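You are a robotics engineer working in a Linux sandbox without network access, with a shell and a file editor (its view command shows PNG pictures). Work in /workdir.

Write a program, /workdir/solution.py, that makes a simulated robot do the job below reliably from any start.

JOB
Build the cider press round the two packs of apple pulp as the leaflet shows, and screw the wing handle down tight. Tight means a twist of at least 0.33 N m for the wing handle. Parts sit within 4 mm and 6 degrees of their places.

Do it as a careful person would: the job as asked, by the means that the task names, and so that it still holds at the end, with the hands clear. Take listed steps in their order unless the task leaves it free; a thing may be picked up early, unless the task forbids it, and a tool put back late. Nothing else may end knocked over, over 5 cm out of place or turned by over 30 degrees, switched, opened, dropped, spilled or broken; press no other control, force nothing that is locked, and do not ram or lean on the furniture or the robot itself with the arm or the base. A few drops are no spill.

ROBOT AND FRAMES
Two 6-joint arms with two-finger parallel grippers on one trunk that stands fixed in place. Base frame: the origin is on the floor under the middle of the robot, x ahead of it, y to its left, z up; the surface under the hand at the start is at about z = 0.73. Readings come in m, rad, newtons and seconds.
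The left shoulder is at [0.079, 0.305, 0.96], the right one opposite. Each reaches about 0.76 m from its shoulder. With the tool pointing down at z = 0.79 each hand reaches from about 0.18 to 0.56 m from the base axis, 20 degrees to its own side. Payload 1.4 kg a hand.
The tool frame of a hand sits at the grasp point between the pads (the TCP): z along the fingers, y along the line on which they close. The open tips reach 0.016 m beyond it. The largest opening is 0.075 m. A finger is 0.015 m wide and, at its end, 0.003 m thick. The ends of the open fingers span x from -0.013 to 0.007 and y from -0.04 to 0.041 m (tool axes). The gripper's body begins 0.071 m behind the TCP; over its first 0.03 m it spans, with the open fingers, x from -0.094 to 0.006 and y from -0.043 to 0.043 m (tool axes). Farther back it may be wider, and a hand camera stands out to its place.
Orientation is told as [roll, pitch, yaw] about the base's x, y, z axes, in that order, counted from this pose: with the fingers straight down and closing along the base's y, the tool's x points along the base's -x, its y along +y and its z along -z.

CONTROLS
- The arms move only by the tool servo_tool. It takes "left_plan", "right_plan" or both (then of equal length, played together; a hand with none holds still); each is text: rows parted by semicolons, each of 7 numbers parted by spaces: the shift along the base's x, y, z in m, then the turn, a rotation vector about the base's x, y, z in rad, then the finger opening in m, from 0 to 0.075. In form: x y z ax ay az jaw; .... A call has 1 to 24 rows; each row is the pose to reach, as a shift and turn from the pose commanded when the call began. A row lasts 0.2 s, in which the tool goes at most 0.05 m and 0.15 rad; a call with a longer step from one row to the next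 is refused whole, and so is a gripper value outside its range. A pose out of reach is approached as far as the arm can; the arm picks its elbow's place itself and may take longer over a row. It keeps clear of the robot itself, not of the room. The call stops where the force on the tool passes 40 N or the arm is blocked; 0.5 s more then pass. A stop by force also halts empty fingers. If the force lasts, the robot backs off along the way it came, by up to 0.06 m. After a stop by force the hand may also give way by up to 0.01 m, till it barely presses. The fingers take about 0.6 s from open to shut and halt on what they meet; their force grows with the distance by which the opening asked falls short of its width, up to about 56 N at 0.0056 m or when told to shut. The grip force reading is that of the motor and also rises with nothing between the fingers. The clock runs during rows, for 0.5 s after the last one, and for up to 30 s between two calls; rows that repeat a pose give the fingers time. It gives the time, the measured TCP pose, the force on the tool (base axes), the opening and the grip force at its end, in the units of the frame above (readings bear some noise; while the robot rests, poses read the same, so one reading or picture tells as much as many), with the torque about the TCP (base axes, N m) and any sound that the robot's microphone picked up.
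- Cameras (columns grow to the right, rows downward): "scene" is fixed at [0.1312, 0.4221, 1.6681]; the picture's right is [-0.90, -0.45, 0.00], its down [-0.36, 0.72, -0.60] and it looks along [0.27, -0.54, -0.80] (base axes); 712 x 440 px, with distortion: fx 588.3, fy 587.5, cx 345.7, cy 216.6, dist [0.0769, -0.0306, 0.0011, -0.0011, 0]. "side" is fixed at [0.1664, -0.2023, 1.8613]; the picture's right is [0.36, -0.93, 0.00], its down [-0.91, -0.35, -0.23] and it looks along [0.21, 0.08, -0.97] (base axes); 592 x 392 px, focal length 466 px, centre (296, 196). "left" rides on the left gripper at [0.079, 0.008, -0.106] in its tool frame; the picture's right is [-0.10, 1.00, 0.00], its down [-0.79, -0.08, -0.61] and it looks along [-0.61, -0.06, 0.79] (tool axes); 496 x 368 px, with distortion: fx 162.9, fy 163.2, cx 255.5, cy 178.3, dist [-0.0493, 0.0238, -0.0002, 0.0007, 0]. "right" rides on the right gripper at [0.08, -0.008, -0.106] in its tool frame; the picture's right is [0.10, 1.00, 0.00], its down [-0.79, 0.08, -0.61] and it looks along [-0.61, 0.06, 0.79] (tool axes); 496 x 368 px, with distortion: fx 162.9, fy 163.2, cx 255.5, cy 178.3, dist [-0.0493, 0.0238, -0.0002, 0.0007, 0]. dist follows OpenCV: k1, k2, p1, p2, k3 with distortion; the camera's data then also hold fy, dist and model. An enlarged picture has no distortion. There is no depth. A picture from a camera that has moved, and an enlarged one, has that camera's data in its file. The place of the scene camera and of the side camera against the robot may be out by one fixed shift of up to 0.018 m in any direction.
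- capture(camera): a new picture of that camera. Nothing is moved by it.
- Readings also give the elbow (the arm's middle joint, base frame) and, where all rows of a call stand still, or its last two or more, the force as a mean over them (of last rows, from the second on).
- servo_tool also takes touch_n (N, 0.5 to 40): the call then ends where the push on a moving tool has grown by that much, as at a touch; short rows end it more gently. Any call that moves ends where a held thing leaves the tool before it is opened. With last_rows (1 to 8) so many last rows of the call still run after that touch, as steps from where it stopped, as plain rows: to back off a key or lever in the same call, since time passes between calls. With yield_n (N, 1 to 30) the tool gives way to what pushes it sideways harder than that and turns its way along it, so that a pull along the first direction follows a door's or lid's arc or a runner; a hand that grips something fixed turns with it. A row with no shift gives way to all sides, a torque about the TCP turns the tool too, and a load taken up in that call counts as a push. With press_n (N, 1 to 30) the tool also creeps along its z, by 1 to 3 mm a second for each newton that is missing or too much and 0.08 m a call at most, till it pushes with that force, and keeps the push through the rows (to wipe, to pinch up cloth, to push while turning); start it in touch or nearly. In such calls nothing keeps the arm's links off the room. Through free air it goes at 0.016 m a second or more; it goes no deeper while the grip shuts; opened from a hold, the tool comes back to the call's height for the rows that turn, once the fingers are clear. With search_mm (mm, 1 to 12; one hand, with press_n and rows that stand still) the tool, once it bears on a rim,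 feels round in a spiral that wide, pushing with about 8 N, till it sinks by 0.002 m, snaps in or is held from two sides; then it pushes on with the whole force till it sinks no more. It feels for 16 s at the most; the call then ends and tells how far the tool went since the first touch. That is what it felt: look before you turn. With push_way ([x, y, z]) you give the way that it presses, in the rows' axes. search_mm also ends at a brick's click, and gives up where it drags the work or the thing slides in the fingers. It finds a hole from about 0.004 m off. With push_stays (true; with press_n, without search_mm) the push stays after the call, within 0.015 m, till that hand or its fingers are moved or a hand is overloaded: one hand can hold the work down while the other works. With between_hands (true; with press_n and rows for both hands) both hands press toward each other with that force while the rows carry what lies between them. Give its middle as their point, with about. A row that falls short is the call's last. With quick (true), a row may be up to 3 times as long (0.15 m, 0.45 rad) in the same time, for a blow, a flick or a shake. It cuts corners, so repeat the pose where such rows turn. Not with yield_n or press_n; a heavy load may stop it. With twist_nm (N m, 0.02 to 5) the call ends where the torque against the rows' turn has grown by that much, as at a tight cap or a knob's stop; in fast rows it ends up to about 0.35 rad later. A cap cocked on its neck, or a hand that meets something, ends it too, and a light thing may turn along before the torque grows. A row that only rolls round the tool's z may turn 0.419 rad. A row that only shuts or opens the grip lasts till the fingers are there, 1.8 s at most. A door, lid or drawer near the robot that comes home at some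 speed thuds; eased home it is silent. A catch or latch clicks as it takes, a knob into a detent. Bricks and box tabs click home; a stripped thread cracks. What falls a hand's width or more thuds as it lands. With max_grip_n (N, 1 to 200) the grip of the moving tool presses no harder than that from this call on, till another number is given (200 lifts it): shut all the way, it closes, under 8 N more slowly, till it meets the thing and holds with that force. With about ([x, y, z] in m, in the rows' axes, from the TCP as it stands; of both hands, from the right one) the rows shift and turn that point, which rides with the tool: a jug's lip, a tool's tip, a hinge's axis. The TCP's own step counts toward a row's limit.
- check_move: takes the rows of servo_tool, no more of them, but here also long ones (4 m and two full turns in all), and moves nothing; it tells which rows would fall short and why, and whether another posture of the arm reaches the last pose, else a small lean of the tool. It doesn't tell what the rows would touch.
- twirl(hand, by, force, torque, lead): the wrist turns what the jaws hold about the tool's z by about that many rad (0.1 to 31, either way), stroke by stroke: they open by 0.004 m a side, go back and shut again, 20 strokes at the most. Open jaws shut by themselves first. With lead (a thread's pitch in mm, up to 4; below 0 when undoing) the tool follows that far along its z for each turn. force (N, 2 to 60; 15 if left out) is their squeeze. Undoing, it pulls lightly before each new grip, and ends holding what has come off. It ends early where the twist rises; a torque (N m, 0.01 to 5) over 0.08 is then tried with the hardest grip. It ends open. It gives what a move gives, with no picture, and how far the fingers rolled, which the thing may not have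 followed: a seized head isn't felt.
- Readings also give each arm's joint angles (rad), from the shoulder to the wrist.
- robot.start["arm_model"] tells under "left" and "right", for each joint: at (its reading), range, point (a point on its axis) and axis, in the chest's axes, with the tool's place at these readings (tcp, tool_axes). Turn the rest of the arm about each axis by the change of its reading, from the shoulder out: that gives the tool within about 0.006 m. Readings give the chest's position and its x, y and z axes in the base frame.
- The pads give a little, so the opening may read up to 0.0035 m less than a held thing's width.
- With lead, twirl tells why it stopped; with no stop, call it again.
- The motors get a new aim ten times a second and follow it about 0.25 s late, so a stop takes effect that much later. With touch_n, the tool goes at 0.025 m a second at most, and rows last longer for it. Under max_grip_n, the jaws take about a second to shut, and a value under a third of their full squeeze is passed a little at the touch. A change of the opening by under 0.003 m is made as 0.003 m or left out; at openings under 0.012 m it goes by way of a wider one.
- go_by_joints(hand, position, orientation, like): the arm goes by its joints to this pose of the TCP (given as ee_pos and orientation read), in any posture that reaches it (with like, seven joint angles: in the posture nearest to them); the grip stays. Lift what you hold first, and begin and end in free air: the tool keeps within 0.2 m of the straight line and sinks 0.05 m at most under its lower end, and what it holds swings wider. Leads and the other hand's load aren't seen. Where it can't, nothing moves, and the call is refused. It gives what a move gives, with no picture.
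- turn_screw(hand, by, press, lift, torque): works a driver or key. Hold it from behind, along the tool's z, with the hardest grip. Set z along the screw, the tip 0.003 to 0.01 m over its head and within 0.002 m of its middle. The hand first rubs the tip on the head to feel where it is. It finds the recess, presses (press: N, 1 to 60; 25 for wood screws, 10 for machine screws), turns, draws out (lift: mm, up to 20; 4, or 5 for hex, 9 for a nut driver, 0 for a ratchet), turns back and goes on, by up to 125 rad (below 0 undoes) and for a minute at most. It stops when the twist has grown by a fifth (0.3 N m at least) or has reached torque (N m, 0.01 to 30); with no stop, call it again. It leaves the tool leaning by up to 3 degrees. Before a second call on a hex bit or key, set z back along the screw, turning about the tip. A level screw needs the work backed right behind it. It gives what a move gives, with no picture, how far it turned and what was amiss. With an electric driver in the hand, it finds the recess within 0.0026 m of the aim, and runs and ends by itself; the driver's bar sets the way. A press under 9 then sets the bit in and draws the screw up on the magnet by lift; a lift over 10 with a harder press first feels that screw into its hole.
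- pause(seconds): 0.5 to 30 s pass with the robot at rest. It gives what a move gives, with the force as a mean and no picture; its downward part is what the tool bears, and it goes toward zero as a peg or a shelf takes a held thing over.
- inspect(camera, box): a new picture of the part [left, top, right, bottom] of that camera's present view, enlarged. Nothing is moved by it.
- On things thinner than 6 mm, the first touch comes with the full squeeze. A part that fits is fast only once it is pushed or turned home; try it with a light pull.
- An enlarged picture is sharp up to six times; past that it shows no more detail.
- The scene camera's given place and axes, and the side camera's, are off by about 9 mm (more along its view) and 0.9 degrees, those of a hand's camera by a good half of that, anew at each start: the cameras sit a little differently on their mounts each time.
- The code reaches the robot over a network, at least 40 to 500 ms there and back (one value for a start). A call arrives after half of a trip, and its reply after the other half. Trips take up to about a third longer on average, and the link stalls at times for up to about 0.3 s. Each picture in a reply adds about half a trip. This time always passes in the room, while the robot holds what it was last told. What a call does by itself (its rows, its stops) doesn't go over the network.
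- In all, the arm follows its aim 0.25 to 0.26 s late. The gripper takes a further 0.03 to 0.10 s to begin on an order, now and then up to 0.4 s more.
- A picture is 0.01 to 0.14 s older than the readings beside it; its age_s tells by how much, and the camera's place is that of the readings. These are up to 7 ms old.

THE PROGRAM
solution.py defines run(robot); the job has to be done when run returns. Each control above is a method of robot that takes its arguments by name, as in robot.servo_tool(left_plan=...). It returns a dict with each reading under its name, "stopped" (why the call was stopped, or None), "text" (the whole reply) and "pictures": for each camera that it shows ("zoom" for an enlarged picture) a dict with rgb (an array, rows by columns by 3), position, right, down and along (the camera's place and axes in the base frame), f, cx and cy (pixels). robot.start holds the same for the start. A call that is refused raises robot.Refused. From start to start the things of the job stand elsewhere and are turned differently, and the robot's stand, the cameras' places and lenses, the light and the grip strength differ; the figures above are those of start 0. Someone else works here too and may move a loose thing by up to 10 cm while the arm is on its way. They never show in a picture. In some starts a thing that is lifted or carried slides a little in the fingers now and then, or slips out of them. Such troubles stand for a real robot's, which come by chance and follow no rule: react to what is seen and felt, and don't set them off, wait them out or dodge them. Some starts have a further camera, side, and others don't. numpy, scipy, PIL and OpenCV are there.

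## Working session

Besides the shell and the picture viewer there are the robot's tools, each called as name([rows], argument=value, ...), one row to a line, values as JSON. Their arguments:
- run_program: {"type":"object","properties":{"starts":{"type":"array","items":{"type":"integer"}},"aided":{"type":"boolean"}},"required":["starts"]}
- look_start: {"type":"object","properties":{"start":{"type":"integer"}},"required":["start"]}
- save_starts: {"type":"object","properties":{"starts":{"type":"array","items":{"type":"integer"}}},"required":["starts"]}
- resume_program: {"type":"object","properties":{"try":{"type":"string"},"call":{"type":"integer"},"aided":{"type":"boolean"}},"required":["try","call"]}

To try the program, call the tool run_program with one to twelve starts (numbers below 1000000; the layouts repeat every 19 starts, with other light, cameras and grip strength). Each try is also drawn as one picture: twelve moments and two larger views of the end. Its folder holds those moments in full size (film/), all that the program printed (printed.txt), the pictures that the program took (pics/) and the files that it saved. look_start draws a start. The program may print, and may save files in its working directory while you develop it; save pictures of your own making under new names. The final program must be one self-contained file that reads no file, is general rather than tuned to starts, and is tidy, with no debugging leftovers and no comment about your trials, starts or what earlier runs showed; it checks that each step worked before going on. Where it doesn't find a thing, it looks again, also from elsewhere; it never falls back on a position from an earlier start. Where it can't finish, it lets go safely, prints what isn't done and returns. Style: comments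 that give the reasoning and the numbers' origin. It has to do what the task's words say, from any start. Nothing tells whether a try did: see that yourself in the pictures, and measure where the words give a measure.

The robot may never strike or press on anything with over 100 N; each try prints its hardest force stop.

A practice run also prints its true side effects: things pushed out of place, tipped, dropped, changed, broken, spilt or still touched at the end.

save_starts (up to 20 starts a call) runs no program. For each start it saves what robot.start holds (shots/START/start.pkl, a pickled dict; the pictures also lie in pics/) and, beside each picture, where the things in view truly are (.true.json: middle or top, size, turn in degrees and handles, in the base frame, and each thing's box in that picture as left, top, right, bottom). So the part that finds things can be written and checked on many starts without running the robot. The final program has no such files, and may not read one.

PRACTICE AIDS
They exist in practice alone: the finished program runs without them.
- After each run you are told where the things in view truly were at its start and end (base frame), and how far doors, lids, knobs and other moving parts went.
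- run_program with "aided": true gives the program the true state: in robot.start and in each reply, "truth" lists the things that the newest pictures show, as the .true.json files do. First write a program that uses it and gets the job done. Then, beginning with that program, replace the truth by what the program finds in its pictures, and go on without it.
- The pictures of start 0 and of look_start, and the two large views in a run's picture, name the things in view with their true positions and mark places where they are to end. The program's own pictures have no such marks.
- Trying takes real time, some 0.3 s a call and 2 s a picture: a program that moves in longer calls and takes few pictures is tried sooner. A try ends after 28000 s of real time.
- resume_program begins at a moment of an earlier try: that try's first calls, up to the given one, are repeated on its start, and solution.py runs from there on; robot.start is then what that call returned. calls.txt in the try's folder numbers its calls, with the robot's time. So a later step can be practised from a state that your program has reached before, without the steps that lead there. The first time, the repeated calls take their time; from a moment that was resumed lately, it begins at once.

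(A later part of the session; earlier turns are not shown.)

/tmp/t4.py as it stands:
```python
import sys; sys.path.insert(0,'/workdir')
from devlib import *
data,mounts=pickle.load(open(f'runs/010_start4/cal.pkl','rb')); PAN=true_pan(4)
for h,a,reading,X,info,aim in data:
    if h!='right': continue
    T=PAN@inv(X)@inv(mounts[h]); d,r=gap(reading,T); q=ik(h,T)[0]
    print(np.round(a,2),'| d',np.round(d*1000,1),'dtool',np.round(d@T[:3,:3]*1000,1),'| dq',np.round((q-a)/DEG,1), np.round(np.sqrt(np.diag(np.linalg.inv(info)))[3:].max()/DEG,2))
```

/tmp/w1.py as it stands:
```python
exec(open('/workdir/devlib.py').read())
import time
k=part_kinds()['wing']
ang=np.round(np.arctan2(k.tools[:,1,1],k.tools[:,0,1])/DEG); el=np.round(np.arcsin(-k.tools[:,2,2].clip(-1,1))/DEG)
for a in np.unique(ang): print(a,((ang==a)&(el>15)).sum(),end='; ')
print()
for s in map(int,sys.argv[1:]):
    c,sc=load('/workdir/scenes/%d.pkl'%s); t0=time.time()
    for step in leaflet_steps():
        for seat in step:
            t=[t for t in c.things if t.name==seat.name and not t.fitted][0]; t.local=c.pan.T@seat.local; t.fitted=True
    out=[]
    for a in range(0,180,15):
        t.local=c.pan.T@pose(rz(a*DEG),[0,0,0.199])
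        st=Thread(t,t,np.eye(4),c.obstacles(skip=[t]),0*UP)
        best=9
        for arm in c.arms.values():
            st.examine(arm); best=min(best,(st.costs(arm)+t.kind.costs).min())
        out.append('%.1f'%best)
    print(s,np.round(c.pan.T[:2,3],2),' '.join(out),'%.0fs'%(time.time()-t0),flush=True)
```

```bash
cd /workdir && cat src/l_plan.py
```

```text
# ------------------------------------------------------------------ planning
STRETCH = 0.25    # rad of reserve; with less, the arm is so nearly stretched that it pushes hard for a small error


class Seat:
    """Where a part belongs, as a pose in the pan's frame.

    `entry` is the height over that pose at which the part meets what guides it,
    and `drops` are the heights from which it may be let go.
    """

    def __init__(self, name, z, entry, drops, yaw=0.0, out=0.0):
        self.name, self.entry, self.drops = name, entry, drops
        self.local = pose(rz(yaw), rz(yaw) @ [out, 0, z])
        # It arrives over its place, and a little farther out if it has to stand beside something.
        self.aside = 0.012 * self.local[:3, 0] * (name in ("pack", "stave", "plate"))
        self.rise = 0.014 + (SPINDLE_TOP - z if name == "hoop" else entry)


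def leaflet_steps():
    """The seats of the leaflet's steps 2 to 8. Heights follow from stacking the parts on the pan's floor."""
    walls, hoop, plates = SLOT_TOP - PAN_FLOOR, PAN_FLOOR + STAVE[2] - HOOP_LIP, PAN_FLOOR + PACK_H
    block = plates + PLATE_H
    collar = block + BLOCK_H
    return [[Seat("pack", PAN_FLOOR, walls, [0.001, 0.005], a) for a in (0, math.pi)],
            [Seat("stave", PAN_FLOOR, walls, [0.001, 0.005, 0.009], (k + 0.5) * math.pi / 4, SLOT_R) for k in range(8)],
            [Seat("hoop", hoop, HOOP_LIP, [0.001, 0.005])],
            [Seat("plate", plates, hoop + HOOP_H - plates, [0.001, 0.006, 0.012], a) for a in (0, math.pi)],
            [Seat("block", block, SPINDLE_TOP - block, [0.001, 0.008, 0.016])],
            [Seat("collar", collar, SPINDLE_TOP - collar, [0.001, 0.008, 0.016])],
            [Seat("wing", SPINDLE_TOP - 0.005, 0.005, [0.0])]]


def tightness(gaps):
    """The cost of passing that close to something; the hands are known to about a millimetre."""
    return np.where(gaps > 0.001, 2 * (1 - gaps / 0.008) ** 2, np.inf)


class Station:
    """A place where a part is taken or left, and what each arm's grips cost there.

    The part has the pose `local` in `base` (None: the base frame), or any of its
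    `turns` from there. It comes and goes by way of the shift `lift`, and may be
    let go from the heights `drops`; at the height `entry` it meets what guides it. At
    first only the arm's reach is reckoned with; `examine` then tells what the obstacles leave.
    """

    def __init__(self, thing, base, local, obstacles, lift, drops=(0.0,), tolls=0.0, turns=None, entry=0.0, seat=None):
        self.thing, self.base, self.local, self.entry, self.seat = thing, base, local, entry, seat
        self.obstacles, self.lift, self.drops = obstacles, lift, drops
        self.turns = thing.kind.turns if turns is None else turns
        self.tolls = np.broadcast_to(tolls, len(self.turns))
        self.tools, self.widths, self.tables, self.ways = thing.kind.tools, thing.kind.widths, {}, {}

    def as_held(self, arm):
        """The call of an arm that has the part in its fingers already; None if that grip won't do here."""
        station = copy.copy(self)
        station.tools, station.widths = inv(self.thing.local)[None], np.array([arm.opening + 0.001])
        station.tables, station.ways = {}, {}
        station.examine(arm)
        return Call(station, arm, 0) if np.isfinite(station.costs(arm)[0]) else None

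    @property
    def T(self):
        return self.base.T @ self.local if self.base else self.local

    def table(self, arm):
        """The costs [turn, grip]."""
        if arm not in self.tables:
            tools = (self.T @ self.turns)[:, None] @ self.tools
            reserve = np.minimum(arm.solve(tools)[1], arm.solve(shifted(tools, self.lift))[1])
            reserve[tools[..., 2, 2] > 0.3] = 0
            costs = 2 * np.maximum(1 - reserve / 0.35, 0) ** 2 + self.tolls[:, None]
            self.tables[arm] = np.where(reserve > 0.05, costs, np.inf)
        return self.tables[arm]

    def costs(self, arm):
        # The obstacles are likely to add something.
        return self.table(arm).min(0) + 0.4 * (arm not in self.ways)

    def examine(self, arm):
        """Find for each grip the best opening, height of release and way off, and what they cost."""
        table = self.table(arm)
        turn, grip = np.nonzero(np.isfinite(table))
        tools, widths = self.T @ self.turns[turn] @ self.tools[grip], self.widths[grip]

        def cost_of(rows, shifts, openings, part_stays=True):
            costs, parts = np.zeros(len(rows)), self.T @ self.turns[turn[rows]]
            for shift in shifts:
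                q, reserve = arm.solve(shifted(tools[rows], shift))
                costs[reserve < 0.03] = np.inf
                if (left := np.isfinite(costs)).any():
                    gaps = arm.room(q[left], openings[left], self.obstacles, 0.008)
                    for shape, poses in hand_bodies(arm.tool_at(q[left]), openings[left]) * part_stays:
                        gaps = np.minimum(gaps, clearance(shape, poses, self.thing.shape, parts[left], 0.008))
                    costs[left] = np.maximum(costs[left], tightness(gaps))
            return costs

        best, drop, opening = np.full(len(grip), np.inf), np.zeros(len(grip)), widths.copy()
        rows = np.arange(len(grip))
        rows = rows[np.isfinite(cost_of(rows, [self.drops[-1] * UP], widths + 0.007))]
        for height, (spare, extra) in itertools.product(self.drops, ((0.022, 0), (0.013, 0.1), (0.007, 0.2))):
            todo = rows[best[rows] > extra + 60 * height]
            wide = np.minimum(widths[todo] + spare, 0.075)
            costs = cost_of(todo, [height * UP], wide) + extra + 60 * height
            better = costs < best[todo]
            best[todo[better]], drop[todo[better]], opening[todo[better]] = costs[better], height, wide[better]
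        best[rows] += 0.5 * cost_of(rows, [self.lift[2] * UP / 2, self.lift], widths[rows], False)
        # Open fingers come and go along themselves, or from above.
        passage, off = np.full(len(grip), np.inf), np.zeros((len(grip), 3))
        for extra, way in ((0, -0.05 * tools[:, :3, 2]), (0.15, np.tile(0.045 * UP, (len(grip), 1)))):
            todo = np.nonzero(np.isfinite(best) & (passage > extra))[0]
            low = drop[todo, None] * UP
            costs = 0.5 * cost_of(todo, [low + s * way[todo] for s in (0.25, 0.55, 1)], opening[todo]) + extra
            better = todo[costs < passage[todo]]
            passage[todo], off[better] = np.minimum(costs, passage[todo]), way[better]
        table[turn, grip] += best + passage
        self.ways[arm] = {key: way for key, *way in zip(zip(turn, grip), drop, opening, off)}


def screwed(T, axis, angles):
    """The pose or poses T, turned down the thread round the point `axis` by each of the angles."""
    return np.array([shifted(turned(np.eye(4), -a * UP, axis), -PITCH * a / (2 * math.pi) * UP) @ T for a in angles])


class Thread(Station):
    """A place of the wing handle on the spindle; a grip is the better the farther the arm can follow it round."""

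    def table(self, arm):
        if arm not in self.tables:
            table, tools = super().table(arm), (self.T @ self.turns)[:, None] @ self.tools
            free = arm.solve(screwed(tools, self.T[:3, 3], np.arange(0, 91, 15) * DEG))[1] > STRETCH
            table += np.tensordot([3, 2, 1, 0.5, 0.4, 0.2, 0.2], 1 - np.cumprod(free, 0), 1)
        return self.tables[arm]


class Call:
    """An arm's call at a station with one of the part's grips."""

    def __init__(self, station, arm, grip):
        turn = station.table(arm)[:, grip].argmin()
        self.station, self.arm, self.turn = station, arm, station.turns[turn]
        self.grip, self.width, self.cost = station.tools[grip], station.widths[grip], station.costs(arm)[grip]
        self.drop, self.opening, self.off = station.ways[arm][turn, grip]

    @property
    def T(self):
        """The part's pose."""
        return self.station.T @ self.turn

    def tool(self, shift):
        """The tool's pose with the part, as it is held, at `shift` from its place."""
        return shifted(self.T, shift) @ inv(self.station.thing.local)

    def height(self):
        return self.station.thing.middle[2] - apply(self.T, self.station.thing.shape.middle)[2]

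    def postures(self):
        """The arm's postures at the station, lifted from it, and clear of it."""
        return self.arm.solve(shifted(self.T @ self.grip, [np.zeros(3), self.station.lift, self.off, self.off + 0.05 * UP]))[0]


def lift_of(cell, thing, T):
    """The shift that frees a part at the pose T: from the ground, from a groove or slot, or from the spindle."""
    place = apply(inv(cell.pan.T), T[:3, 3])
    if thing.name in ("hoop", "block", "collar", "wing") and norm(place[:2]) < 0.05:
        return UP * max(0.025, SPINDLE_TOP + 0.014 - place[2])
    return UP * (0.04 if thing.name == "stave" else 0.025)


def fallen(thing):
    return tilt_of(thing.T) > 35 * DEG


def source(cell, thing):
    """The station at which a thing now is; of one that has fallen over, either end may come out on top."""
    turns = thing.kind.alike if fallen(thing) else None
    return Station(thing, thing, np.eye(4), cell.obstacles(skip=[thing]), lift_of(cell, thing, thing.T), turns=turns)


def goal(cell, thing, seat, obstacles, leeway=False):
    lift = seat.rise * UP + cell.pan.T[:3, :3] @ seat.aside
    sort, turns, tolls = Station, None, 0.0
    if seat.name == "wing":
        sort, turns = Thread, cell.kinds["collar"].turns
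    if seat.name == "pack" and leeway:
        # The play round a pack allows a small turn and lean, which bring the wrist 2 cm nearer.
        leans = [(0, 0), (0, 3.5), (0, -3.5), (2, 3.5), (2, -3.5)]
        turns = np.array([turned(np.eye(4), [0, -lean * DEG, yaw * DEG], [0.025, 0, 0.06]) for lean, yaw in leans])
        tolls = [0, 1, 1, 1.5, 1.5]
    return sort(thing, cell.pan, seat.local, obstacles, lift, seat.drops, tolls, turns, seat.entry, seat)


def level_places(cell, kind, up, span):
    """Poses, each with its base, in which a part rests wholly on a board, or on the table between the boards."""
    shape, rest, places = kind.shape, resting(kind.shape, up), []
    corners = np.vstack([apply(board.T, board.shape.corners)[:, :2] for board in cell.boards()])
    spots = level_grid((cell.front(), corners[:, 1].min()), corners.max(0), 0.015).reshape(-1, 2)
    for yaw in np.arange(0, span, 30):
        T = shifted(pose(rz(yaw * DEG)) @ rest, np.c_[spots, np.full(len(spots), TABLE_Z)])
        feet = apply(T, shape.points[apply(rest, shape.points)[:, 2] < 0.004])
        beyond = [(np.abs(apply(inv(board.T), feet))[..., :2] - board.shape.high[:2]).max(2) for board in cell.boards()]
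        places.append((cell.pan, T[(np.min(beyond, (0, 2)) > 0.01) & (feet[..., 0].min(1) > cell.front() + 0.025)]))
        for board, out in zip(cell.boards(), beyond):
            # The wide hoop stands firmly even with a part of it over the edge.
            on = shifted(T[out.max(1) < (0.03 if kind.name == "hoop" else -0.003)], (board.T[2, 3] + BOARD - TABLE_Z) * UP)
            places.append((board, on[clearance(shape, shifted(on, 0.012 * UP), board.shape, board.T, 0.01) >= 0.01]))
    return places


def rests(cell, thing, obstacles, up=UP, drops=(0.001,)):
    """Stations at which a part may be left with its direction `up` upward; staves stand only in the rack's grooves."""
    turns = thing.kind.alike[up @ thing.kind.alike[:, :3, :3] @ up > 0.999]
    if grooved := up is UP and thing.name == "stave":
        rack = next(t for t in cell.boards() if t.name == "rack")
        places = [(rack, shifted(rack.T, [rack.T[:3, :3] @ [x, y, BOARD] for y in (-0.055, -0.02, 0.02, 0.055)])) for x in GROOVES]
    else:
        places = level_places(cell, thing.kind, up, 360 / len(turns))
    ground = [t.shape for t in cell.boards()] + [cell.fixtures[0][0]]
    stations, loose = [], [(shape, T) for shape, T in obstacles if shape not in ground]
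    for base, poses in places:
        gaps = room([(thing.shape, poses)], loose, 0.03) if len(poses) else np.zeros(0)
        # The roomiest ones, some way apart.
        while len(gaps) and gaps.max() > 0.01:
            T = poses[gaps.argmax()]
            lift = lift_of(cell, thing, T)
            stations.append(Station(thing, base, inv(base.T) @ T, obstacles, lift, drops, 1.2, turns, RAIL_H * grooved))
            gaps[np.linalg.norm(poses[:, :3, 3] - T[:3, 3], axis=1) < (0.02 if grooved else 0.06)] = 0
    return stations


def cheapest(arms, starts, between, ends, stops):
    """The cheapest way from one of `starts` to one of `ends`, by up to `stops` of the stations `between`.

    Returns its cost and its legs (station, station, arm, grip).
    """
    grips = starts[0].thing.kind.costs
    reached, best = [(0.0, [], station) for station in starts], (np.inf, [])
    for _ in range(stops + 1):
        onward = {}
        for arm in arms:
            leaving = np.array([cost + station.costs(arm) for cost, _, station in reached])
            first, held = leaving.argmin(0), leaving.min(0) + grips
            for station in between + ends:
                costs = held + station.costs(arm)
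                grip = costs.argmin()
                if costs[grip] < onward.get(station, (np.inf,))[0]:
                    _, legs, before = reached[first[grip]]
                    onward[station] = costs[grip], legs + [(before, station, arm, grip)]
        best = min([best] + [onward[end] for end in ends if end in onward], key=lambda way: way[0])
        if not (reached := [(*onward[station], station) for station in between if station in onward]):
            break
    return best


def best_way(cell, things, seat):
    """The cost and the legs of the best way to bring one of the things to a seat."""
    arms, best = list(cell.arms.values()), (np.inf, [])
    # Unless it is settled which of them goes, each stays in the way.
    obstacles = cell.obstacles(skip=things * (len(things) == 1))
    starts = [source(cell, thing) for thing in things]
    for stops in (0, 2):
        ends = [goal(cell, things[0], seat, obstacles, leeway=stops > 0)]
        between = rests(cell, things[0], obstacles) if stops else []
        if stops and len(things) == 1 and fallen(things[0]):
            # It may first have to be laid down again, turned another way.
            up = things[0].T[2, :3]
            between += rests(cell, things[0], obstacles, np.sign(up) * (np.abs(up) == np.abs(up).max()), (0.002, 0.007))
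        for _ in range(60):
            cost, legs = cheapest(arms, starts, between, ends, stops)
            unsure = [(station, arm) for *stations, arm, _ in legs for station in stations if arm not in station.ways]
            if not unsure:
                best = cost, legs
                break
            station, arm = min(unsure, key=lambda one: one[0] in between)
            station.examine(arm)
        # Setting down costs more than this.
        if best[0] < 3.5:
            break
    return best


def plan(cell, things, seat):
    """The next leg, as two calls, on the way of one of the things to a seat."""
    _, legs = best_way(cell, things, seat)
    if not legs and len(things) > 1:
        _, legs = min((best_way(cell, [thing], seat) for thing in things), key=lambda way: way[0])
    if not legs:
        raise Trouble(f"no grip will bring a {seat.name} to its place")
    first, second, arm, grip = legs[0]
    second.thing = first.thing
    return Call(first, arm, grip), Call(second, arm, grip)


def stave_order(cell, seats):
    """The last stave must go where there is room between all the others, and so on backward."""
    stave = next(t for t in cell.things if t.name == "stave" and not t.fitted)
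    order, left = [], list(seats)
    while left:
        costs = []
        for seat in left:
            others = [(stave.shape, cell.pan.T @ other.local) for other in left if other is not seat]
            station = goal(cell, stave, seat, cell.obstacles() + others)
            for arm in cell.arms.values():
                station.examine(arm)
            costs.append(min((station.costs(arm) + stave.kind.costs).min() for arm in cell.arms.values()))
        easy = [left[k] for k in np.argsort(costs) if costs[k] <= min(costs) + 0.5]
        order, left = easy[::-1] + order, [seat for seat in left if seat not in easy]
    return order
```

```bash
cd /workdir && cat src/c_shape.py && cat src/i_cell.py
```

```text
# -------------------------------------------------------------------- shapes
class Convex:
    """The points with normals @ x <= offsets, and within `radius` of an upright axis if given."""

    def __init__(self, normals, offsets, radius=None, centre=(0, 0)):
        self.normals, self.offsets = np.array(normals, float), np.array(offsets, float)
        self.radius, self.centre = radius, np.array(centre, float)

    def span(self, origin, rays):
        """Where the rays origin + t * rays go in and come out."""
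        along = rays @ self.normals.T
        along = np.where(np.abs(along) < 1e-12, 1e-12, along)
        t = (self.offsets - self.normals @ origin) / along
        enter, leave = np.where(along < 0, t, -1e9).max(1), np.where(along > 0, t, 1e9).min(1)
        if self.radius:
            o, d = origin[:2] - self.centre, rays[:, :2]
            a, b = (d * d).sum(1) + 1e-15, d @ o
            root = np.sqrt(np.maximum(b * b - a * (o @ o - self.radius ** 2), 0))
            enter, leave = np.maximum(enter, (-b - root) / a), np.minimum(leave, (-b + root) / a)
        return enter, leave

    def distance(self, pts):
        """Signed distance of points, a lower bound near the corners."""
        d = (pts @ self.normals.T - self.offsets).max(-1)
        if self.radius:
            d = np.maximum(d, np.linalg.norm(pts[..., :2] - self.centre, axis=-1) - self.radius)
        return d


def slab(z0, z1, radius=None, centre=(0, 0)):
    return Convex([-UP, UP], [-z0, z1], radius, centre)


def oblong(x0, x1, y0, y1, yaw=0.0):
    return np.array([[x0, y0], [x1, y0], [x1, y1], [x0, y1]]) @ rz(yaw)[:2, :2].T


def bow(radius, flat, z, facets):
    """Corners of the part of a circle beyond x = flat."""
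    a = np.linspace(-1, 1, facets + 1) * math.acos(flat / radius)
    return np.c_[radius * np.cos(a), radius * np.sin(a), np.full(len(a), z)]


class Shape:
    """A part as solids (each less an optional hollow) and as samples of its edges.

    An edge sample is a row of: point, tangent, the normals of its two faces,
    the radius to which the edge is rounded, the number of its stretch, and how it
    shows: 0 always, 1 only as a contour, 2 never.
    """

    def __init__(self, step=0.002):
        self.step = step
        self.solids, self.barrels, self.edges = [], [], np.zeros((0, 15))

    def add_edge(self, pts, tangent, n1, n2, bevel, soft=0):
        rows = np.zeros((len(pts), 15))
        rows[:, 0:3], rows[:, 3:6], rows[:, 6:9], rows[:, 9:12] = pts, tangent, n1, n2
        # Samples share a number, and so their errors, in stretches of about 20 mm.
        stretch = np.arange(len(pts)) * max(1, round(len(pts) * self.step / 0.02)) // len(pts)
        rows[:, 12], rows[:, 13], rows[:, 14] = bevel, len(self.edges) + stretch, soft
        self.edges = np.vstack([self.edges, rows])

    def line(self, a, b, n1, n2, bevel=0.0, soft=0):
        a, b = np.array(a, float), np.array(b, float)
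        n = max(1, int(norm(b - a) / self.step + 0.137))
        self.add_edge(a + np.outer((np.arange(n) + 0.5) / n, b - a), unit(b - a), n1, n2, bevel, soft)

    def arc(self, radius, z, face, side=1, bevel=0.0, centre=(0, 0)):
        n = max(16, int(2 * math.pi * radius / self.step + 0.137))
        a = 2 * math.pi * (np.arange(n) + 0.5) / n
        out = np.c_[np.cos(a), np.sin(a), np.zeros(n)]
        self.add_edge(radius * out + [*centre, z], np.cross(UP, out), side * out, face * UP, bevel)

    def walls(self, outline, z0, z1, bevel=0.0, side=1, edges="tbv"):
        """Top, bottom and vertical edges of an upright prism; returns the prism."""
        pts = np.c_[outline, np.zeros(len(outline))]
        normals = [unit(np.cross(b - a, UP)) for a, b in zip(pts, np.roll(pts, -1, 0))]
        for k, (a, b) in enumerate(zip(pts, np.roll(pts, -1, 0))):
            n, before = side * normals[k], side * normals[k - 1]
            if "t" in edges:
                self.line(a + z1 * UP, b + z1 * UP, n, UP, bevel)
            if "b" in edges:
                self.line(a + z0 * UP, b + z0 * UP, n, -UP, bevel)
            if "v" in edges:
                self.line(a + z0 * UP, a + z1 * UP, n, before, bevel)
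        return Convex(normals + [-UP, UP], [n @ a for n, a in zip(normals, pts)] + [-z0, z1])

    def prism(self, outline, z0, z1, bevel=0.0, edges="tbv", hollow=None):
        self.solids.append((self.walls(outline, z0, z1, bevel, 1, edges), hollow))

    def bore(self, radius, z0, z1, bevel=0.0, edges="tb"):
        for key, z, face in (("t", z1, 1), ("b", z0, -1)):
            if key in edges:
                self.arc(radius, z, face, -1, bevel)
        return slab(z0 - 1e-4, z1 + 1e-4, radius)

    def cylinder(self, radius, z0, z1, bevel=0.0, edges="tbv", hollow=None, centre=(0, 0)):
        for key, z, face in (("t", z1, 1), ("b", z0, -1)):
            if key in edges:
                self.arc(radius, z, face, 1, bevel, centre)
        if "v" in edges:
            self.barrels.append((radius, z0 + bevel, z1 - bevel, centre))
        self.solids.append((slab(z0, z1, radius, centre), hollow))

    def loft(self, rings, bevel=0.0, crease=0.8):
        """A convex body through rings of corners (anticlockwise about the way they are stacked).

        Edges whose faces meet at less than `crease` rad count only as contours.
        """
        rings = np.array(rings, float)
        after = np.roll(rings, -1, 1)
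        sides = np.cross(after[1:] - rings[:-1], rings[1:] - after[:-1])
        sides /= np.linalg.norm(sides, axis=2, keepdims=True)
        ends = [sign * unit(np.cross(rings[k], after[k]).sum(0)) for sign, k in ((-1, 0), (1, -1))]
        for i, j in np.ndindex(rings.shape[:2]):
            below = sides[i - 1, j] if i else ends[0]
            above = sides[i, j] if i < len(sides) else ends[1]
            edges = [(after[i, j], below, above)]
            if i < len(sides):
                edges.append((rings[i + 1, j], sides[i, j], sides[i, j - 1]))
            for end, n1, n2 in edges:
                self.line(rings[i, j], end, n1, n2, bevel, n1 @ n2 > math.cos(crease))
        normals = np.vstack([sides.reshape(-1, 3), ends])
        self.solids.append((Convex(normals, (rings.reshape(-1, 3) @ normals.T).max(0)), None))

    def done(self):
        """Work out the bounding box and the points by which contact is tested."""
        pts = [self.edges[:, :3]]
        for radius, z0, z1, centre in self.barrels:
            n = max(6, int(2 * math.pi * radius / 0.012))
            a, z = np.meshgrid(2 * math.pi * np.arange(n) / n, np.arange(z0, z1, 0.005))
            pts.append(np.c_[radius * np.cos(a.ravel()) + centre[0], radius * np.sin(a.ravel()) + centre[1], z.ravel()])
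        pts = np.vstack(pts)
        self.low, self.high = pts.min(0), pts.max(0)
        self.middle, self.radius = (self.low + self.high) / 2, norm(self.high - self.low) / 2
        self.corners = np.array([np.where(k, self.high, self.low) for k in np.ndindex(2, 2, 2)])
        self.points = pts[np.unique(np.round(pts / max(0.004, self.step)), axis=0, return_index=True)[1]]
        return self

    def outline(self, eye):
        """The edge samples that face the eye: points, tangents, edge numbers, the points before rounding."""
        e = self.edges
        ray = e[:, :3] - eye
        front1, front2 = (ray * e[:, 6:9]).sum(1) < 0, (ray * e[:, 9:12]).sum(1) < 0
        contour = front1 != front2
        # A rounded edge shows its contour, or its highlight, a little inside the sharp corner.
        middle = e[:, 6:9] + e[:, 9:12]
        out = np.where(contour[:, None], np.cross(ray, e[:, 3:6]), middle)
        out *= (np.where((out * middle).sum(1) < 0, -1, 1) / (np.linalg.norm(out, axis=1) + 1e-12))[:, None]
        inset = middle / np.maximum(1 + (e[:, 6:9] * e[:, 9:12]).sum(1), 0.3)[:, None]
        seen = (contour & (e[:, 14] < 2)) | (front1 & (e[:, 14] == 0))
        parts = [np.c_[e[:, :3] + e[:, 12:13] * (out - inset), e[:, 3:6], e[:, 13], e[:, :3]][seen]]
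        for k, (radius, z0, z1, centre) in enumerate(self.barrels):
            to_eye = eye[:2] - centre
            n = max(1, int((z1 - z0) / self.step + 0.137))
            for side in (-1, 1):
                a = math.atan2(to_eye[1], to_eye[0]) + side * math.acos(min(1, radius / (norm(to_eye) + 1e-9)))
                x, y = centre[0] + radius * math.cos(a), centre[1] + radius * math.sin(a)
                rows = np.tile([x, y, 0, 0, 0, 1, -100.0 * (2 * k + 1 + (side > 0)), x, y, 0], (n, 1))
                rows[:, 2] = rows[:, 9] = z0 + (z1 - z0) * (np.arange(n) + 0.5) / n
                parts.append(rows)
        rows = np.vstack(parts)
        return rows[:, :3], rows[:, 3:6], rows[:, 6], rows[:, 7:]

    def depth(self, origin, rays, graze=0.0):
        """First t at which each of the unit rays is inside the part for longer than `graze`."""
        first = np.full(len(rays), 1e9)
        to_middle = self.middle - origin
        near = np.nonzero(to_middle @ to_middle - (rays @ to_middle) ** 2 < self.radius ** 2)[0]
        for solid, hollow in self.solids if len(near) else ():
            enter, leave = solid.span(origin, rays[near])
            enter = np.maximum(enter, 0)
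            if hollow is not None:
                h0, h1 = hollow.span(origin, rays[near])
                enter = np.where((h0 <= enter + graze) & (h1 > enter), h1, enter)
            first[near] = np.where(leave - enter > graze, np.minimum(first[near], enter), first[near])
        return first

    def distance(self, pts):
        d = np.full(pts.shape[:-1], 1e9)
        for solid, hollow in self.solids:
            ds = solid.distance(pts)
            d = np.minimum(d, ds if hollow is None else np.maximum(ds, -hollow.distance(pts)))
        return d


def clearance(a, poses_a, b, poses_b, cap):
    """The gap between two shapes, up to `cap`, for each pair of poses [n, 4, 4] or [4, 4]."""
    a_in_b = (inv(poses_b) @ poses_a).reshape(-1, 4, 4)
    gaps = np.full(len(a_in_b), cap)
    sides = ((a, b, a_in_b), (b, a, inv(a_in_b)))
    near = np.ones(len(gaps), bool)
    for one, other, T in sides:
        box = apply(T, one.corners)
        near &= ((box.min(1) < other.high + cap) & (box.max(1) > other.low - cap)).all(1)
    near = np.nonzero(near)[0]
    for chunk in np.array_split(near, len(near) // 200 + 1) if len(near) else ():
        for one, other, T in sides:
            pts = apply(T[chunk], one.points)
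            k, j = np.nonzero(((pts > other.low - cap) & (pts < other.high + cap)).all(2))
            np.minimum.at(gaps, chunk[k], other.distance(pts[k, j]))
    return gaps


# ------------------------------------------------------------- the workplace
class Thing(Frame):
    def __init__(self, belief, kind, parent, local, spread):
        super().__init__(belief, parent, local, spread)
        self.kind, self.fitted = kind, False

    @property
    def shape(self):
        return self.kind.shape

    @property
    def name(self):
        return self.kind.name

    @property
    def middle(self):
        return apply(self.T, self.shape.middle)


class Cell:
    """The robot, its cameras and the things before it, as far as they are known."""

    def __init__(self, robot):
        self.robot, self.belief, self.kinds = robot, Belief(), part_kinds()
        self.arms = {hand: Arm(robot, self.belief, hand) for hand in SIDE}
        self.cameras = {name: Camera(self.belief, name, picture, self.arms.get(name))
                        for name, picture in robot.start["pictures"].items()}
        self.things, self.pan = [], None
        # The table, and the plate and post of the robot's own stand.
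        self.fixtures = [(box_shape(0.17, 1.2, -1.2, 1.2, 0.6, TABLE_Z, step=0.5), np.eye(4)),
                         (box_shape(-0.2, 0.168, -0.428, 0.428, 0.8, 0.883, step=0.02), np.eye(4)),
                         (box_shape(-0.17, -0.07, -0.05, 0.05, 0.875, 1.7, step=0.03), np.eye(4))]

    def add(self, kind, parent, local, spread):
        self.things.append(Thing(self.belief, self.kinds[kind], parent, local, spread))
        return self.things[-1]

    def forget(self, thing):
        self.things.remove(thing)
        self.belief.retire(thing)

    def other(self, arm):
        return next(a for a in self.arms.values() if a is not arm)

    def boards(self):
        return [t for t in self.things if t.name in ("board", "rack", "full rack")]

    def front(self):
        """The table begins at about this x: 50 to 70 mm before the boards."""
        return min((apply(t.T, t.shape.corners)[:, 0].min() for t in self.boards()), default=0.24) - 0.06

    def screens(self, camera, but=None):
        """All that may hide something from a camera or in a shot, in its frame."""
        bodies = [(t.shape, t.T) for t in self.things if t is not but and not isinstance(t.parent, Arm)]
        bodies += camera.robot_then if isinstance(camera, Shot) else self.robot_before(camera)
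        to_camera = inv(camera.T)
        return [(shape, to_camera @ T) for shape, T, *owner in bodies + self.fixtures[1:3] if owner != [but]]

    def robot_before(self, camera):
        """The arms and what they hold, but for the camera's own housing."""
        bodies = [(arm.held.shape, arm.held.T, arm.held) for arm in self.arms.values() if arm.held]
        for arm in self.arms.values():
            bodies += [body for body in arm.bodies() if not (arm is camera.parent and body[0] is STALK)]
        return bodies

    def hidden(self, camera, pts):
        """Which of the points the arms hide from a camera, or hid in a shot."""
        rays = pts - camera.T[:3, 3]
        ranges = np.linalg.norm(rays, axis=1)
        bodies = camera.robot_then if isinstance(camera, Shot) else self.robot_before(camera)
        depths = [shape.depth(apply(inv(T), camera.T[:3, 3]), rays / ranges[:, None] @ T[:3, :3]) for shape, T, *_ in bodies]
        return np.min(depths, 0) < ranges

    def shoot(self, camera, pts=None):
        """Take a picture, enlarged round the points if there are any; None if they are out of view."""
        if pts is None:
            reply = self.robot.capture(camera=camera.name)
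        elif box := camera.box_round(pts):
            reply = self.robot.inspect(camera=camera.name, box=box)
        else:
            return None
        return Shot(camera, next(iter(reply["pictures"].values())), self.robot_before(camera))

    def try_fit(self, shot, thing):
        """Fit a thing to a shot; None if too little of it would be in view."""
        X, screens = inv(shot.T) @ thing.T, self.screens(shot, thing)
        outline = Outline(shot.view, thing.shape, X, screens)
        if outline.share.sum() < 3:
            return None
        prior = self.belief.spread(thing, shot) + np.diag(spread6(0.3, 0.1) ** 2)
        fit = match(shot.view, outline, X, prior, thing.kind.rough)
        if np.abs(apply(fit.pose, thing.shape.corners) - apply(X, thing.shape.corners)).max() > 0.006:
            # So far from where it was expected, other edges of it are in view.
            outline = Outline(shot.view, thing.shape, fit.pose, screens)
            if outline.share.sum() >= 3:
                fit = Fit(shot.view, outline, X, prior, thing.kind.rough, twist_of(inv(X) @ fit.pose), [3, 2, 1])
        fit.good = fit.quality > (0.5 if thing.name == "pan" else 0.4) and fit.surprise < 40
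        return fit

    def track(self, shot, thing):
        """Fit a thing to a shot, and take the result in if it is good."""
        fit = self.try_fit(shot, thing)
        if fit and fit.good:
            self.belief.fuse(thing, shot, fit.pose, fit.info, fit.pull)
        return fit

    def reconcile(self, thing, shots):
        """Track a thing in all the shots, beginning with the one whose fit the others bear out best; returns the fits."""
        def fits(order):
            return [fit for shot in order if (fit := self.track(shot, thing))]

        def merit(order):
            with self.belief.trial():
                return sum(fit.merit for fit in fits(order))

        return fits(max((shots[k:] + shots[:k] for k in range(len(shots))), key=merit, default=[]))

    @contextlib.contextmanager
    def all_views(self, pts, marks):
        """Shots of the points from every camera, each with the `marks` tracked in it."""
        shots = [shot for camera in self.cameras.values() if (shot := self.shoot(camera, pts))]
        for shot, mark in itertools.product(shots, marks):
            self.track(shot, mark)
        yield shots
        for shot in shots:
            self.belief.retire(shot)

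    def choose_turn(self, thing, shots, turns):
        """Turn a thing about its z by the one of `turns` (degrees) in which it suits the shots best."""
        def merit(T):
            thing.local = T
            return sum(fit.merit for shot in shots if (fit := self.try_fit(shot, thing)))

        thing.local = max([thing.local @ pose(rz(a * DEG)) for a in turns], key=merit)

    def look(self, camera, things, pts=None):
        """Take a picture round `pts` (or round the things) and track the things in turn."""
        shot = self.shoot(camera, np.vstack([apply(t.T, t.shape.points) for t in things]) if pts is None else pts)
        if shot is None:
            return {}
        fits = {thing: self.track(shot, thing) for thing in things}
        self.belief.retire(shot)
        return {thing: fit for thing, fit in fits.items() if fit}

    def measure(self, thing, base, point, enough):
        """Look from the cameras that tell most, till `point` of a thing is known against `base` to `enough` (m).

        Returns the fits of the thing.
        """
        near = apply(base.T, base.shape.points) if isinstance(base, Thing) else np.zeros((0, 3))
        near = near[np.linalg.norm(near - apply(thing.T, point), axis=1) < 0.07]
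        pts = np.vstack([apply(thing.T, thing.shape.points), near])
        things = [t for t in (base, thing) if isinstance(t, Thing)]
        cameras, fits = list(self.cameras.values()), []

        def doubt(cov):
            H = adjoint(pose(None, -point)) @ self.belief.relation(thing, base)
            spread = H @ cov @ H.T
            return math.sqrt(np.trace(spread[:3, :3]) + 0.025 ** 2 * np.trace(spread[3:, 3:]))

        def promise(camera):
            box, cov = camera.box_round(pts), self.belief.cov
            for t in things if box else ():
                X = inv(camera.T) @ t.T
                outline = Outline(camera.lens.enlarged(box), t.shape, X, self.screens(camera, t), 150)
                if outline.share.sum() >= 3:
                    H, info = self.belief.relation(t, camera), outline.promise(X, t.kind.rough)
                    PH = cov @ H.T
                    cov = cov - PH @ np.linalg.solve(np.eye(6) + info @ H @ PH, info) @ PH.T
            return doubt(cov)

        while cameras and len(fits) < 3:
            now, outlook = doubt(self.belief.cov), [promise(camera) for camera in cameras]
            # A fit to the wrong edges may pass as good, but hardly twice, and never as very good.
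            sure = sum(1 + (fit.quality > 0.55) for fit in fits if fit.good) >= 2
            if sure and (now < enough or min(outlook) > 0.88 * now):
                break
            fit = self.look(cameras.pop(int(np.argmin(outlook))), things, pts).get(thing)
            fits += [fit] if fit else []
        return fits

    def find_fingers(self, arm):
        """A hand's camera sits some millimetres off its given place: measure that on the fingers."""
        camera, jaws = self.cameras[arm.hand], finger_shape([1, -1], arm.opening)
        shot = self.shoot(camera, apply(arm.T, jaws.edges[jaws.edges[:, 14] < 2, :3]))
        self.belief.retire(shot)
        X = inv(camera.T) @ arm.T
        prior = self.belief.spread(arm, camera) + np.diag(spread6(0.3, 0.1) ** 2)
        fit = match(shot.view, Outline(shot.view, jaws, X), X, prior, 0.0004)
        if fit.quality > 0.45:
            self.belief.fuse(arm, camera, fit.pose, fit.info, fit.pull)
        return fit.quality > 0.45

    def obstacles(self, arm=None, skip=()):
        """What `arm` must keep clear of; with no arm, all that stays where it is."""
        bodies = [(t.shape, t.T) for t in self.things if t not in skip and not isinstance(t.parent, Arm)]
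        if arm:
            other = self.other(arm)
            bodies += other.bodies() + ([(other.held.shape, other.held.T)] if other.held else [])
        return bodies + self.fixtures
```

```bash
cd /workdir && cat exp/wbase.py exp/w1.py && cat exp/t4.py && cat exp/dev.py && cat lg
```

```text
def desc(c):
    T=c.T@c.grip; return '%s e%d o%d d%d c%.1f'%(np.round(T[:2,3],2),math.asin(min(1,-T[2,2]))/DEG,(c.opening-c.width)*1000,c.drop*1000,c.cost)
def state(call,tag):
    th=call.station.thing; arm=call.arm; R=call.T[:3,:3]; foot=th.shape.middle*[1,1,0]
    log(tag,'off',mm((apply(th.T,foot)-apply(call.T,foot))@R),dg(gap(call.T,th.T)[1]@R),'F',arm.force,'aim-read',mm(gap(arm.reading,arm.aim)[0]),'gap',mm(arm.opening),'t',REC.last['time_s'])
def wrap_method(cls,name,before=None,after=None):
    f=getattr(cls,name)
    def g(self,*a,**k):
        if before: before(self,*a,**k)
        r=f(self,*a,**k)
        if after: after(r,self,*a,**k)
        return r
    setattr(cls,name,g)
_plan=plan
def plan(cell,things,seat):
    t=time.process_time(); a,b=_plan(cell,things,seat)
    log('PLAN',seat.name,int(yaw_of(seat.local)/DEG),'%s w%d z%d: %s > %s %s'%(a.arm.hand,a.width*1000,1000*apply(a.grip,[0,0,.006])[2],desc(a),desc(b),'SEAT' if b.station.seat else 'REST'),'%.0fs'%(time.process_time()-t)); return a,b
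def _taken(r,w,call):
    arm=call.arm; log('taken gap',mm(arm.opening),'width',mm(call.width),'F',arm.force,'aim-read',mm(gap(arm.reading,arm.aim)[0]),'grip',REC.last[arm.hand+'_grasp_force'])
wrap_method(Worker,'take',after=_taken)
def _inhand(r,w,call,*a):
    d,t=gap(np.eye(4),call.arm.held.local@call.grip); log('in hand',mm(d),dg(t),'' if r is call else 'REVISED '+desc(r)); state(r,'  ')
wrap_method(Worker,'in_hand',after=_inhand)
wrap_method(Worker,'lower',before=lambda w,call,h: state(call,'lower from'),after=lambda r,w,call,h: state(call,'lower to %.0f %s'%(h*1000,r)))
def _seated(r,w,th,seat):
    P=w.cell.pan.T@seat.local; P=min([P@T for T in th.kind.turns],key=lambda T:norm(gap(T,th.T)[1]))
    if norm(P[:3,3]-th.T[:3,3])<0.05: log('SEATED' if r else 'NOT SEATED',th.name,mm((th.middle-apply(P,th.shape.middle))@P[:3,:3]),dg(gap(P,th.T)[1]@P[:3,:3]),'t',REC.last['time_s'])
    else: log('NOT SEATED, rests at',np.round(th.middle,3),'up',np.round(th.T[2,:3],2))
wrap_method(Worker,'seated',after=_seated)
_ex=Scout.examine
def examine(self,*a):
    t=Cell.track; Cell.track=_track
    try: return _ex(self,*a)
    finally: Cell.track=t
Scout.examine=examine
def resume():
    import glob
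    run,n=open('/workdir/resume.txt').read().split(); REC.n=int(n)
    return load(glob.glob('/workdir/runs/%s*/ck%s.pkl'%(run,n))[0])
def begin(robot):
    if robot.start['time_s']>0: return resume()
    c=Cell(robot); sc=Scout(c); sc.set_out(); return Worker(c,sc),leaflet_steps()
def checkpoint(w,steps): save('ck%d.pkl'%REC.n,(w,steps),w.cell); log('CHECKPOINT')

wrap_method(Worker,'recover',before=lambda w,arm,thing: log('TROUBLE',str(sys.exc_info()[1])[:90],'held',bool(arm.held),'gap',mm(arm.opening),'at',np.round(thing.middle,3),'t',REC.last['time_s']))
_where=Worker.whereabouts
def whereabouts(self,thing):
    was=thing.middle; r=_where(self,thing)
    if r is not thing or norm(r.middle-was)>0.006: log('TROUBLE over:','same' if r is thing else 'found anew','moved',mm(r.middle-was),'up',np.round(r.T[2,:3],2))
    return r
Worker.whereabouts=whereabouts
_br=best_righting
def best_righting(cell,pack):
    way,arm,R=r=_br(cell,pack); log('PLAN righting',arm.hand,'skew',dg(way.skew),'run',mm(way.run),way.square,np.round(R[:,2],2)); return r
_WATCH=[]
def _moved(r,arm,*a):
    if _WATCH:
        tip=apply(arm.T,Handle.TIP)-_WATCH[0].wing.T[:3,3]; a=math.atan2(tip[1],tip[0])
        log('wing push at %.0f r %.1f z %.1f'%(a/DEG,1000*norm(tip[:2]),1000*tip[2]),'F',np.round(arm.force@rz(a),1))
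wrap_method(Arm,'move',after=_moved)
for _n in ('crank','tighten'): wrap_method(Handle,_n,before=lambda h,*a:_WATCH.append(h),after=lambda r,h,*a:_WATCH.clear())
wrap_method(Handle,'choose_push',after=lambda r,h: log('WING push',r[0].hand,np.round(r[1][:3,2],2),np.round(r[1][:3,0],2),'point',mm(r[2]),'dir',np.round(-r[3][:2,1],2)))
def _located(r,h):
    L=inv(h.cell.pan.T)@h.wing.T; log('WING at',mm(L[:3,3]),'yaw %.0f tilt %.1f gap %.1f'%(yaw_of(h.wing.T)/DEG,tilt_of(L)/DEG,1000*h.gap()),'pan',mm(h.cell.pan.T[:2,3]),dg(yaw_of(h.cell.pan.T)))
wrap_method(Handle,'locate',after=_located)
wrap_method(Handle,'choose_round',after=lambda r,h,z: log('WING round',r[0].hand,dg(r[1:3])))
wrap_method(Handle,'crank',after=lambda r,h,*a: log('WING cranked, stopped',r,'expect yaw %.0f'%(yaw_of(h.wing.T)/DEG)))
wrap_method(Handle,'tighten',after=lambda r,h: log('WING tight',r))
wrap_method(Worker,'start_thread',after=lambda r,w,call: log('WING started',mm((inv(w.cell.pan.T)@call.arm.held.T)[:3,3]),'stroke',dg(gap(call.arm.held.T,call.T)[1][2])))
def main(robot,s):
    w,steps=begin(robot)
    try:
        while steps:
            if steps[0][0].name=='stave' and len(steps[0])==8: steps[0]=stave_order(w.cell,steps[0])
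            checkpoint(w,steps)
            w.fill(steps[0][0])
            steps[0].pop(0)
            if not steps[0]: steps.pop(0)
        checkpoint(w,steps)
        h=Handle(w,[t for t in w.cell.things if t.name=='wing'][0])
        _t=h.tighten
        def tighten(): checkpoint(w,steps); return _t()
        h.tighten=tighten
        h.screw_down(); print('done',REC.n)
    except Trouble as e:
        log('TROUBLE, giving up',traceback.format_exc()[-700:]); print('gave up:',e,REC.n); checkpoint(w,steps)
    stand_clear(w)
def push(w,way,arm,R):
    c=w.cell; pack=way.pack
    poses,pivot=way.tipping if way.square else way.squaring
    tools,tip=way.tools(R,poses)
    w.make_room(arm,arm.solve(tools)[0],apply(pack.T,pack.shape.corners)); w.set_fingers(arm,0)
    before=shifted(tools[0],-0.012*way.heading)
    travel(c,arm,shifted(before,0.03*UP)); arm.settle(before,0.002)
    spots=apply(tools,tip[None])[:,0]
    for k in range(len(tools)):
        along=unit(spots[min(k+1,len(spots)-1)]-spots[max(k-1,0)])
        f=way.PRESS*unit(pivot-spots[k])+way.DRAG*along*(k>0)*(np.cos(k*6*DEG) if way.square else 1)
        arm.move([arm.aim_for(tools[k],f,tip)],0.006)
        log('push',k,'tip err',mm((apply(arm.T,tip)-spots[k])@way.edge[:3,:3]),'F',np.round(arm.force@way.edge[:3,:3],1))
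        if k%3==0 and way.square: c.shoot(c.cameras['side'],patch(pivot-0.008*UP,0.1,0.1,0.1))
    arm.move([arm.aim_for(arm.T)],0.006)
    arm.line(shifted(arm.T,0.03*UP if way.square else -0.015*poses[-1][:3,2]*np.sign(poses[0][:3,2]@way.heading)),0.008)
    pack.local=poses[-1]; pack.loosen(spread6(3,3)); w.withdraw(arm)
    ok=w.shows(pack,c.pan,pack.shape.middle,0.001,wider=True); d,t=gap(poses[-1],pack.T); log('push result',ok,mm(d),dg(t))
def main(robot,s):
    w,steps=begin(robot); c=w.cell
    if robot.start['time_s']==0: checkpoint(w,steps)
    pack=[t for t in c.things if t.name=='pack' and t.T[2,0]>0.9][0]
    for _ in range(4):
        if pack.T[2,0]<0.9: break
        cost,way,arm,R=min(rightings(c,pack),key=lambda o:o[0]); log('push plan',cost,arm.hand,'skew',dg(way.skew),'run',mm(way.run),way.square,np.round(R[:,2],2),np.round(R[:,0],2))
        push(w,way,arm,R)
import pickle, os, time, sys, traceback, io
np.set_printoptions(precision=4,suppress=True,linewidth=200)
_LOG=open('log.txt','w')
def log(*a):
    print('%3d'%REC.n,*a,file=_LOG,flush=True)
def mm(v): return np.round(np.asarray(v)*1000,1)
def dg(v): return np.round(np.asarray(v)/DEG,2)
class Rec:
    def __init__(s,robot):
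        s.r=robot; s.start=robot.start; s.Refused=robot.Refused; s.n=0; s.f=open('rec.pkl','wb'); s.dump('start',{},robot.start); s.last=robot.start; s.truth=robot.start.get('truth')
    def dump(s,name,k,r):
        r=dict(r); r['pictures']={c:{**p,'rgb':cv2.imencode('.png',p['rgb'])[1]} for c,p in r.get('pictures',{}).items()}
        pickle.dump((name,k,r),s.f); s.f.flush()
    def __getattr__(s,name):
        def f(**k):
            r=getattr(s.r,name)(**k); s.n+=1; s.dump(name,k,r); s.truth=r.get('truth',s.truth)
            extra=[l for l in r['text'].split('\n') if l and not l.startswith(('left_','right_','time_s','chest','picture','left joints allow','right joints allow'))]
            if name not in('capture','inspect','check_move'):
                s.last=r
                if r['stopped'] or extra: log('   >>',name,r['stopped'],extra)
            return r
        return f
# ---- checkpoints: the whole object graph, with code objects and shapes by name
exec(open('/workdir/exp/ckpt.py').read())
# ---- overlays
_OV={}
def _flush():
    os.makedirs('ov',exist_ok=True)
    for n,im in list(_OV.items()):
        cv2.imwrite('ov/%04d.jpg'%n,im,[1,85])
    _OV.clear()
_shoot=Cell.shoot
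def shoot(self,camera,pts=None):
    _flush(); s=_shoot(self,camera,pts)
    if s: s.n=REC.n; _canvas(s)
    return s
def _canvas(s):
    if s.n not in _OV:
        im=cv2.imread('ov/%04d.jpg'%s.n) if os.path.exists('ov/%04d.jpg'%s.n) else None
        if im is None:
            im=cv2.resize(s.view.rgb[:,:,::-1],None,fx=744/s.view.width,fy=744/s.view.width,interpolation=cv2.INTER_CUBIC); cv2.putText(im,'%d %s'%(s.n,s.name),(3,18),0,0.6,(0,255,255),2)
        _OV[s.n]=im
    return _OV[s.n]
Cell.shoot=shoot
_fit=Fit.__init__
def _fit_init(self,view,outline,X0,*a):
    _fit(self,view,outline,X0,*a); self.X0=X0; self.px=outline.place(self.pose)[0]
Fit.__init__=_fit_init
_track=Cell.track
def track(self,shot,thing,*a,**k):
    fit=_track(self,shot,thing,*a,**k)
    if fit:
        t=twist_of(inv(fit.X0)@fit.pose); log('  see',shot.n,shot.name,thing.name,'q%.2f n%.0f s%.0f'%(fit.quality,fit.stretches,fit.surprise),mm(t[:3]),dg(t[3:]),'' if fit.good else 'BAD')
        im=_canvas(shot)
        for p in (fit.px+.5)*744/shot.view.width-.5: cv2.circle(im,(int(p[0]*16),int(p[1]*16)),10,(0,255,0) if fit.good else (255,0,255),-1,cv2.LINE_AA,4)
    return fit
Cell.track=track
NAMES={'oak stave':'stave','pack of apple pulp':'pack','half round plate':'plate','basket hoop':'hoop','bridge block':'block','thrust collar':'collar'}
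def true_things(s):
    import json,glob
    d={}
    for f in glob.glob(f'/workdir/shots/{s%19}/pics/*.true.json'):
        for t in json.load(open(f))['things']: d[(t['name'],tuple(t['centre']))]=t
    return list(d.values())
def run(robot):
    global REC
    REC=Rec(robot); s=int(os.getcwd().split('start')[-1].split('_')[0])
    try: main(REC,s)
    except Exception:
        log(traceback.format_exc()); print(traceback.format_exc()[-600:])
    _flush()
#!/bin/bash
# lg RUN [pattern]: condensed log
f=$(ls -d /workdir/runs/$1* | head -1)/log.txt
grep -E "${2:-PLAN|SEATED|BAD|REVISED|False|>>|Trouble|Lost|Error|TROUBLE|WING}" $f | cut -c1-${W:-165}
```

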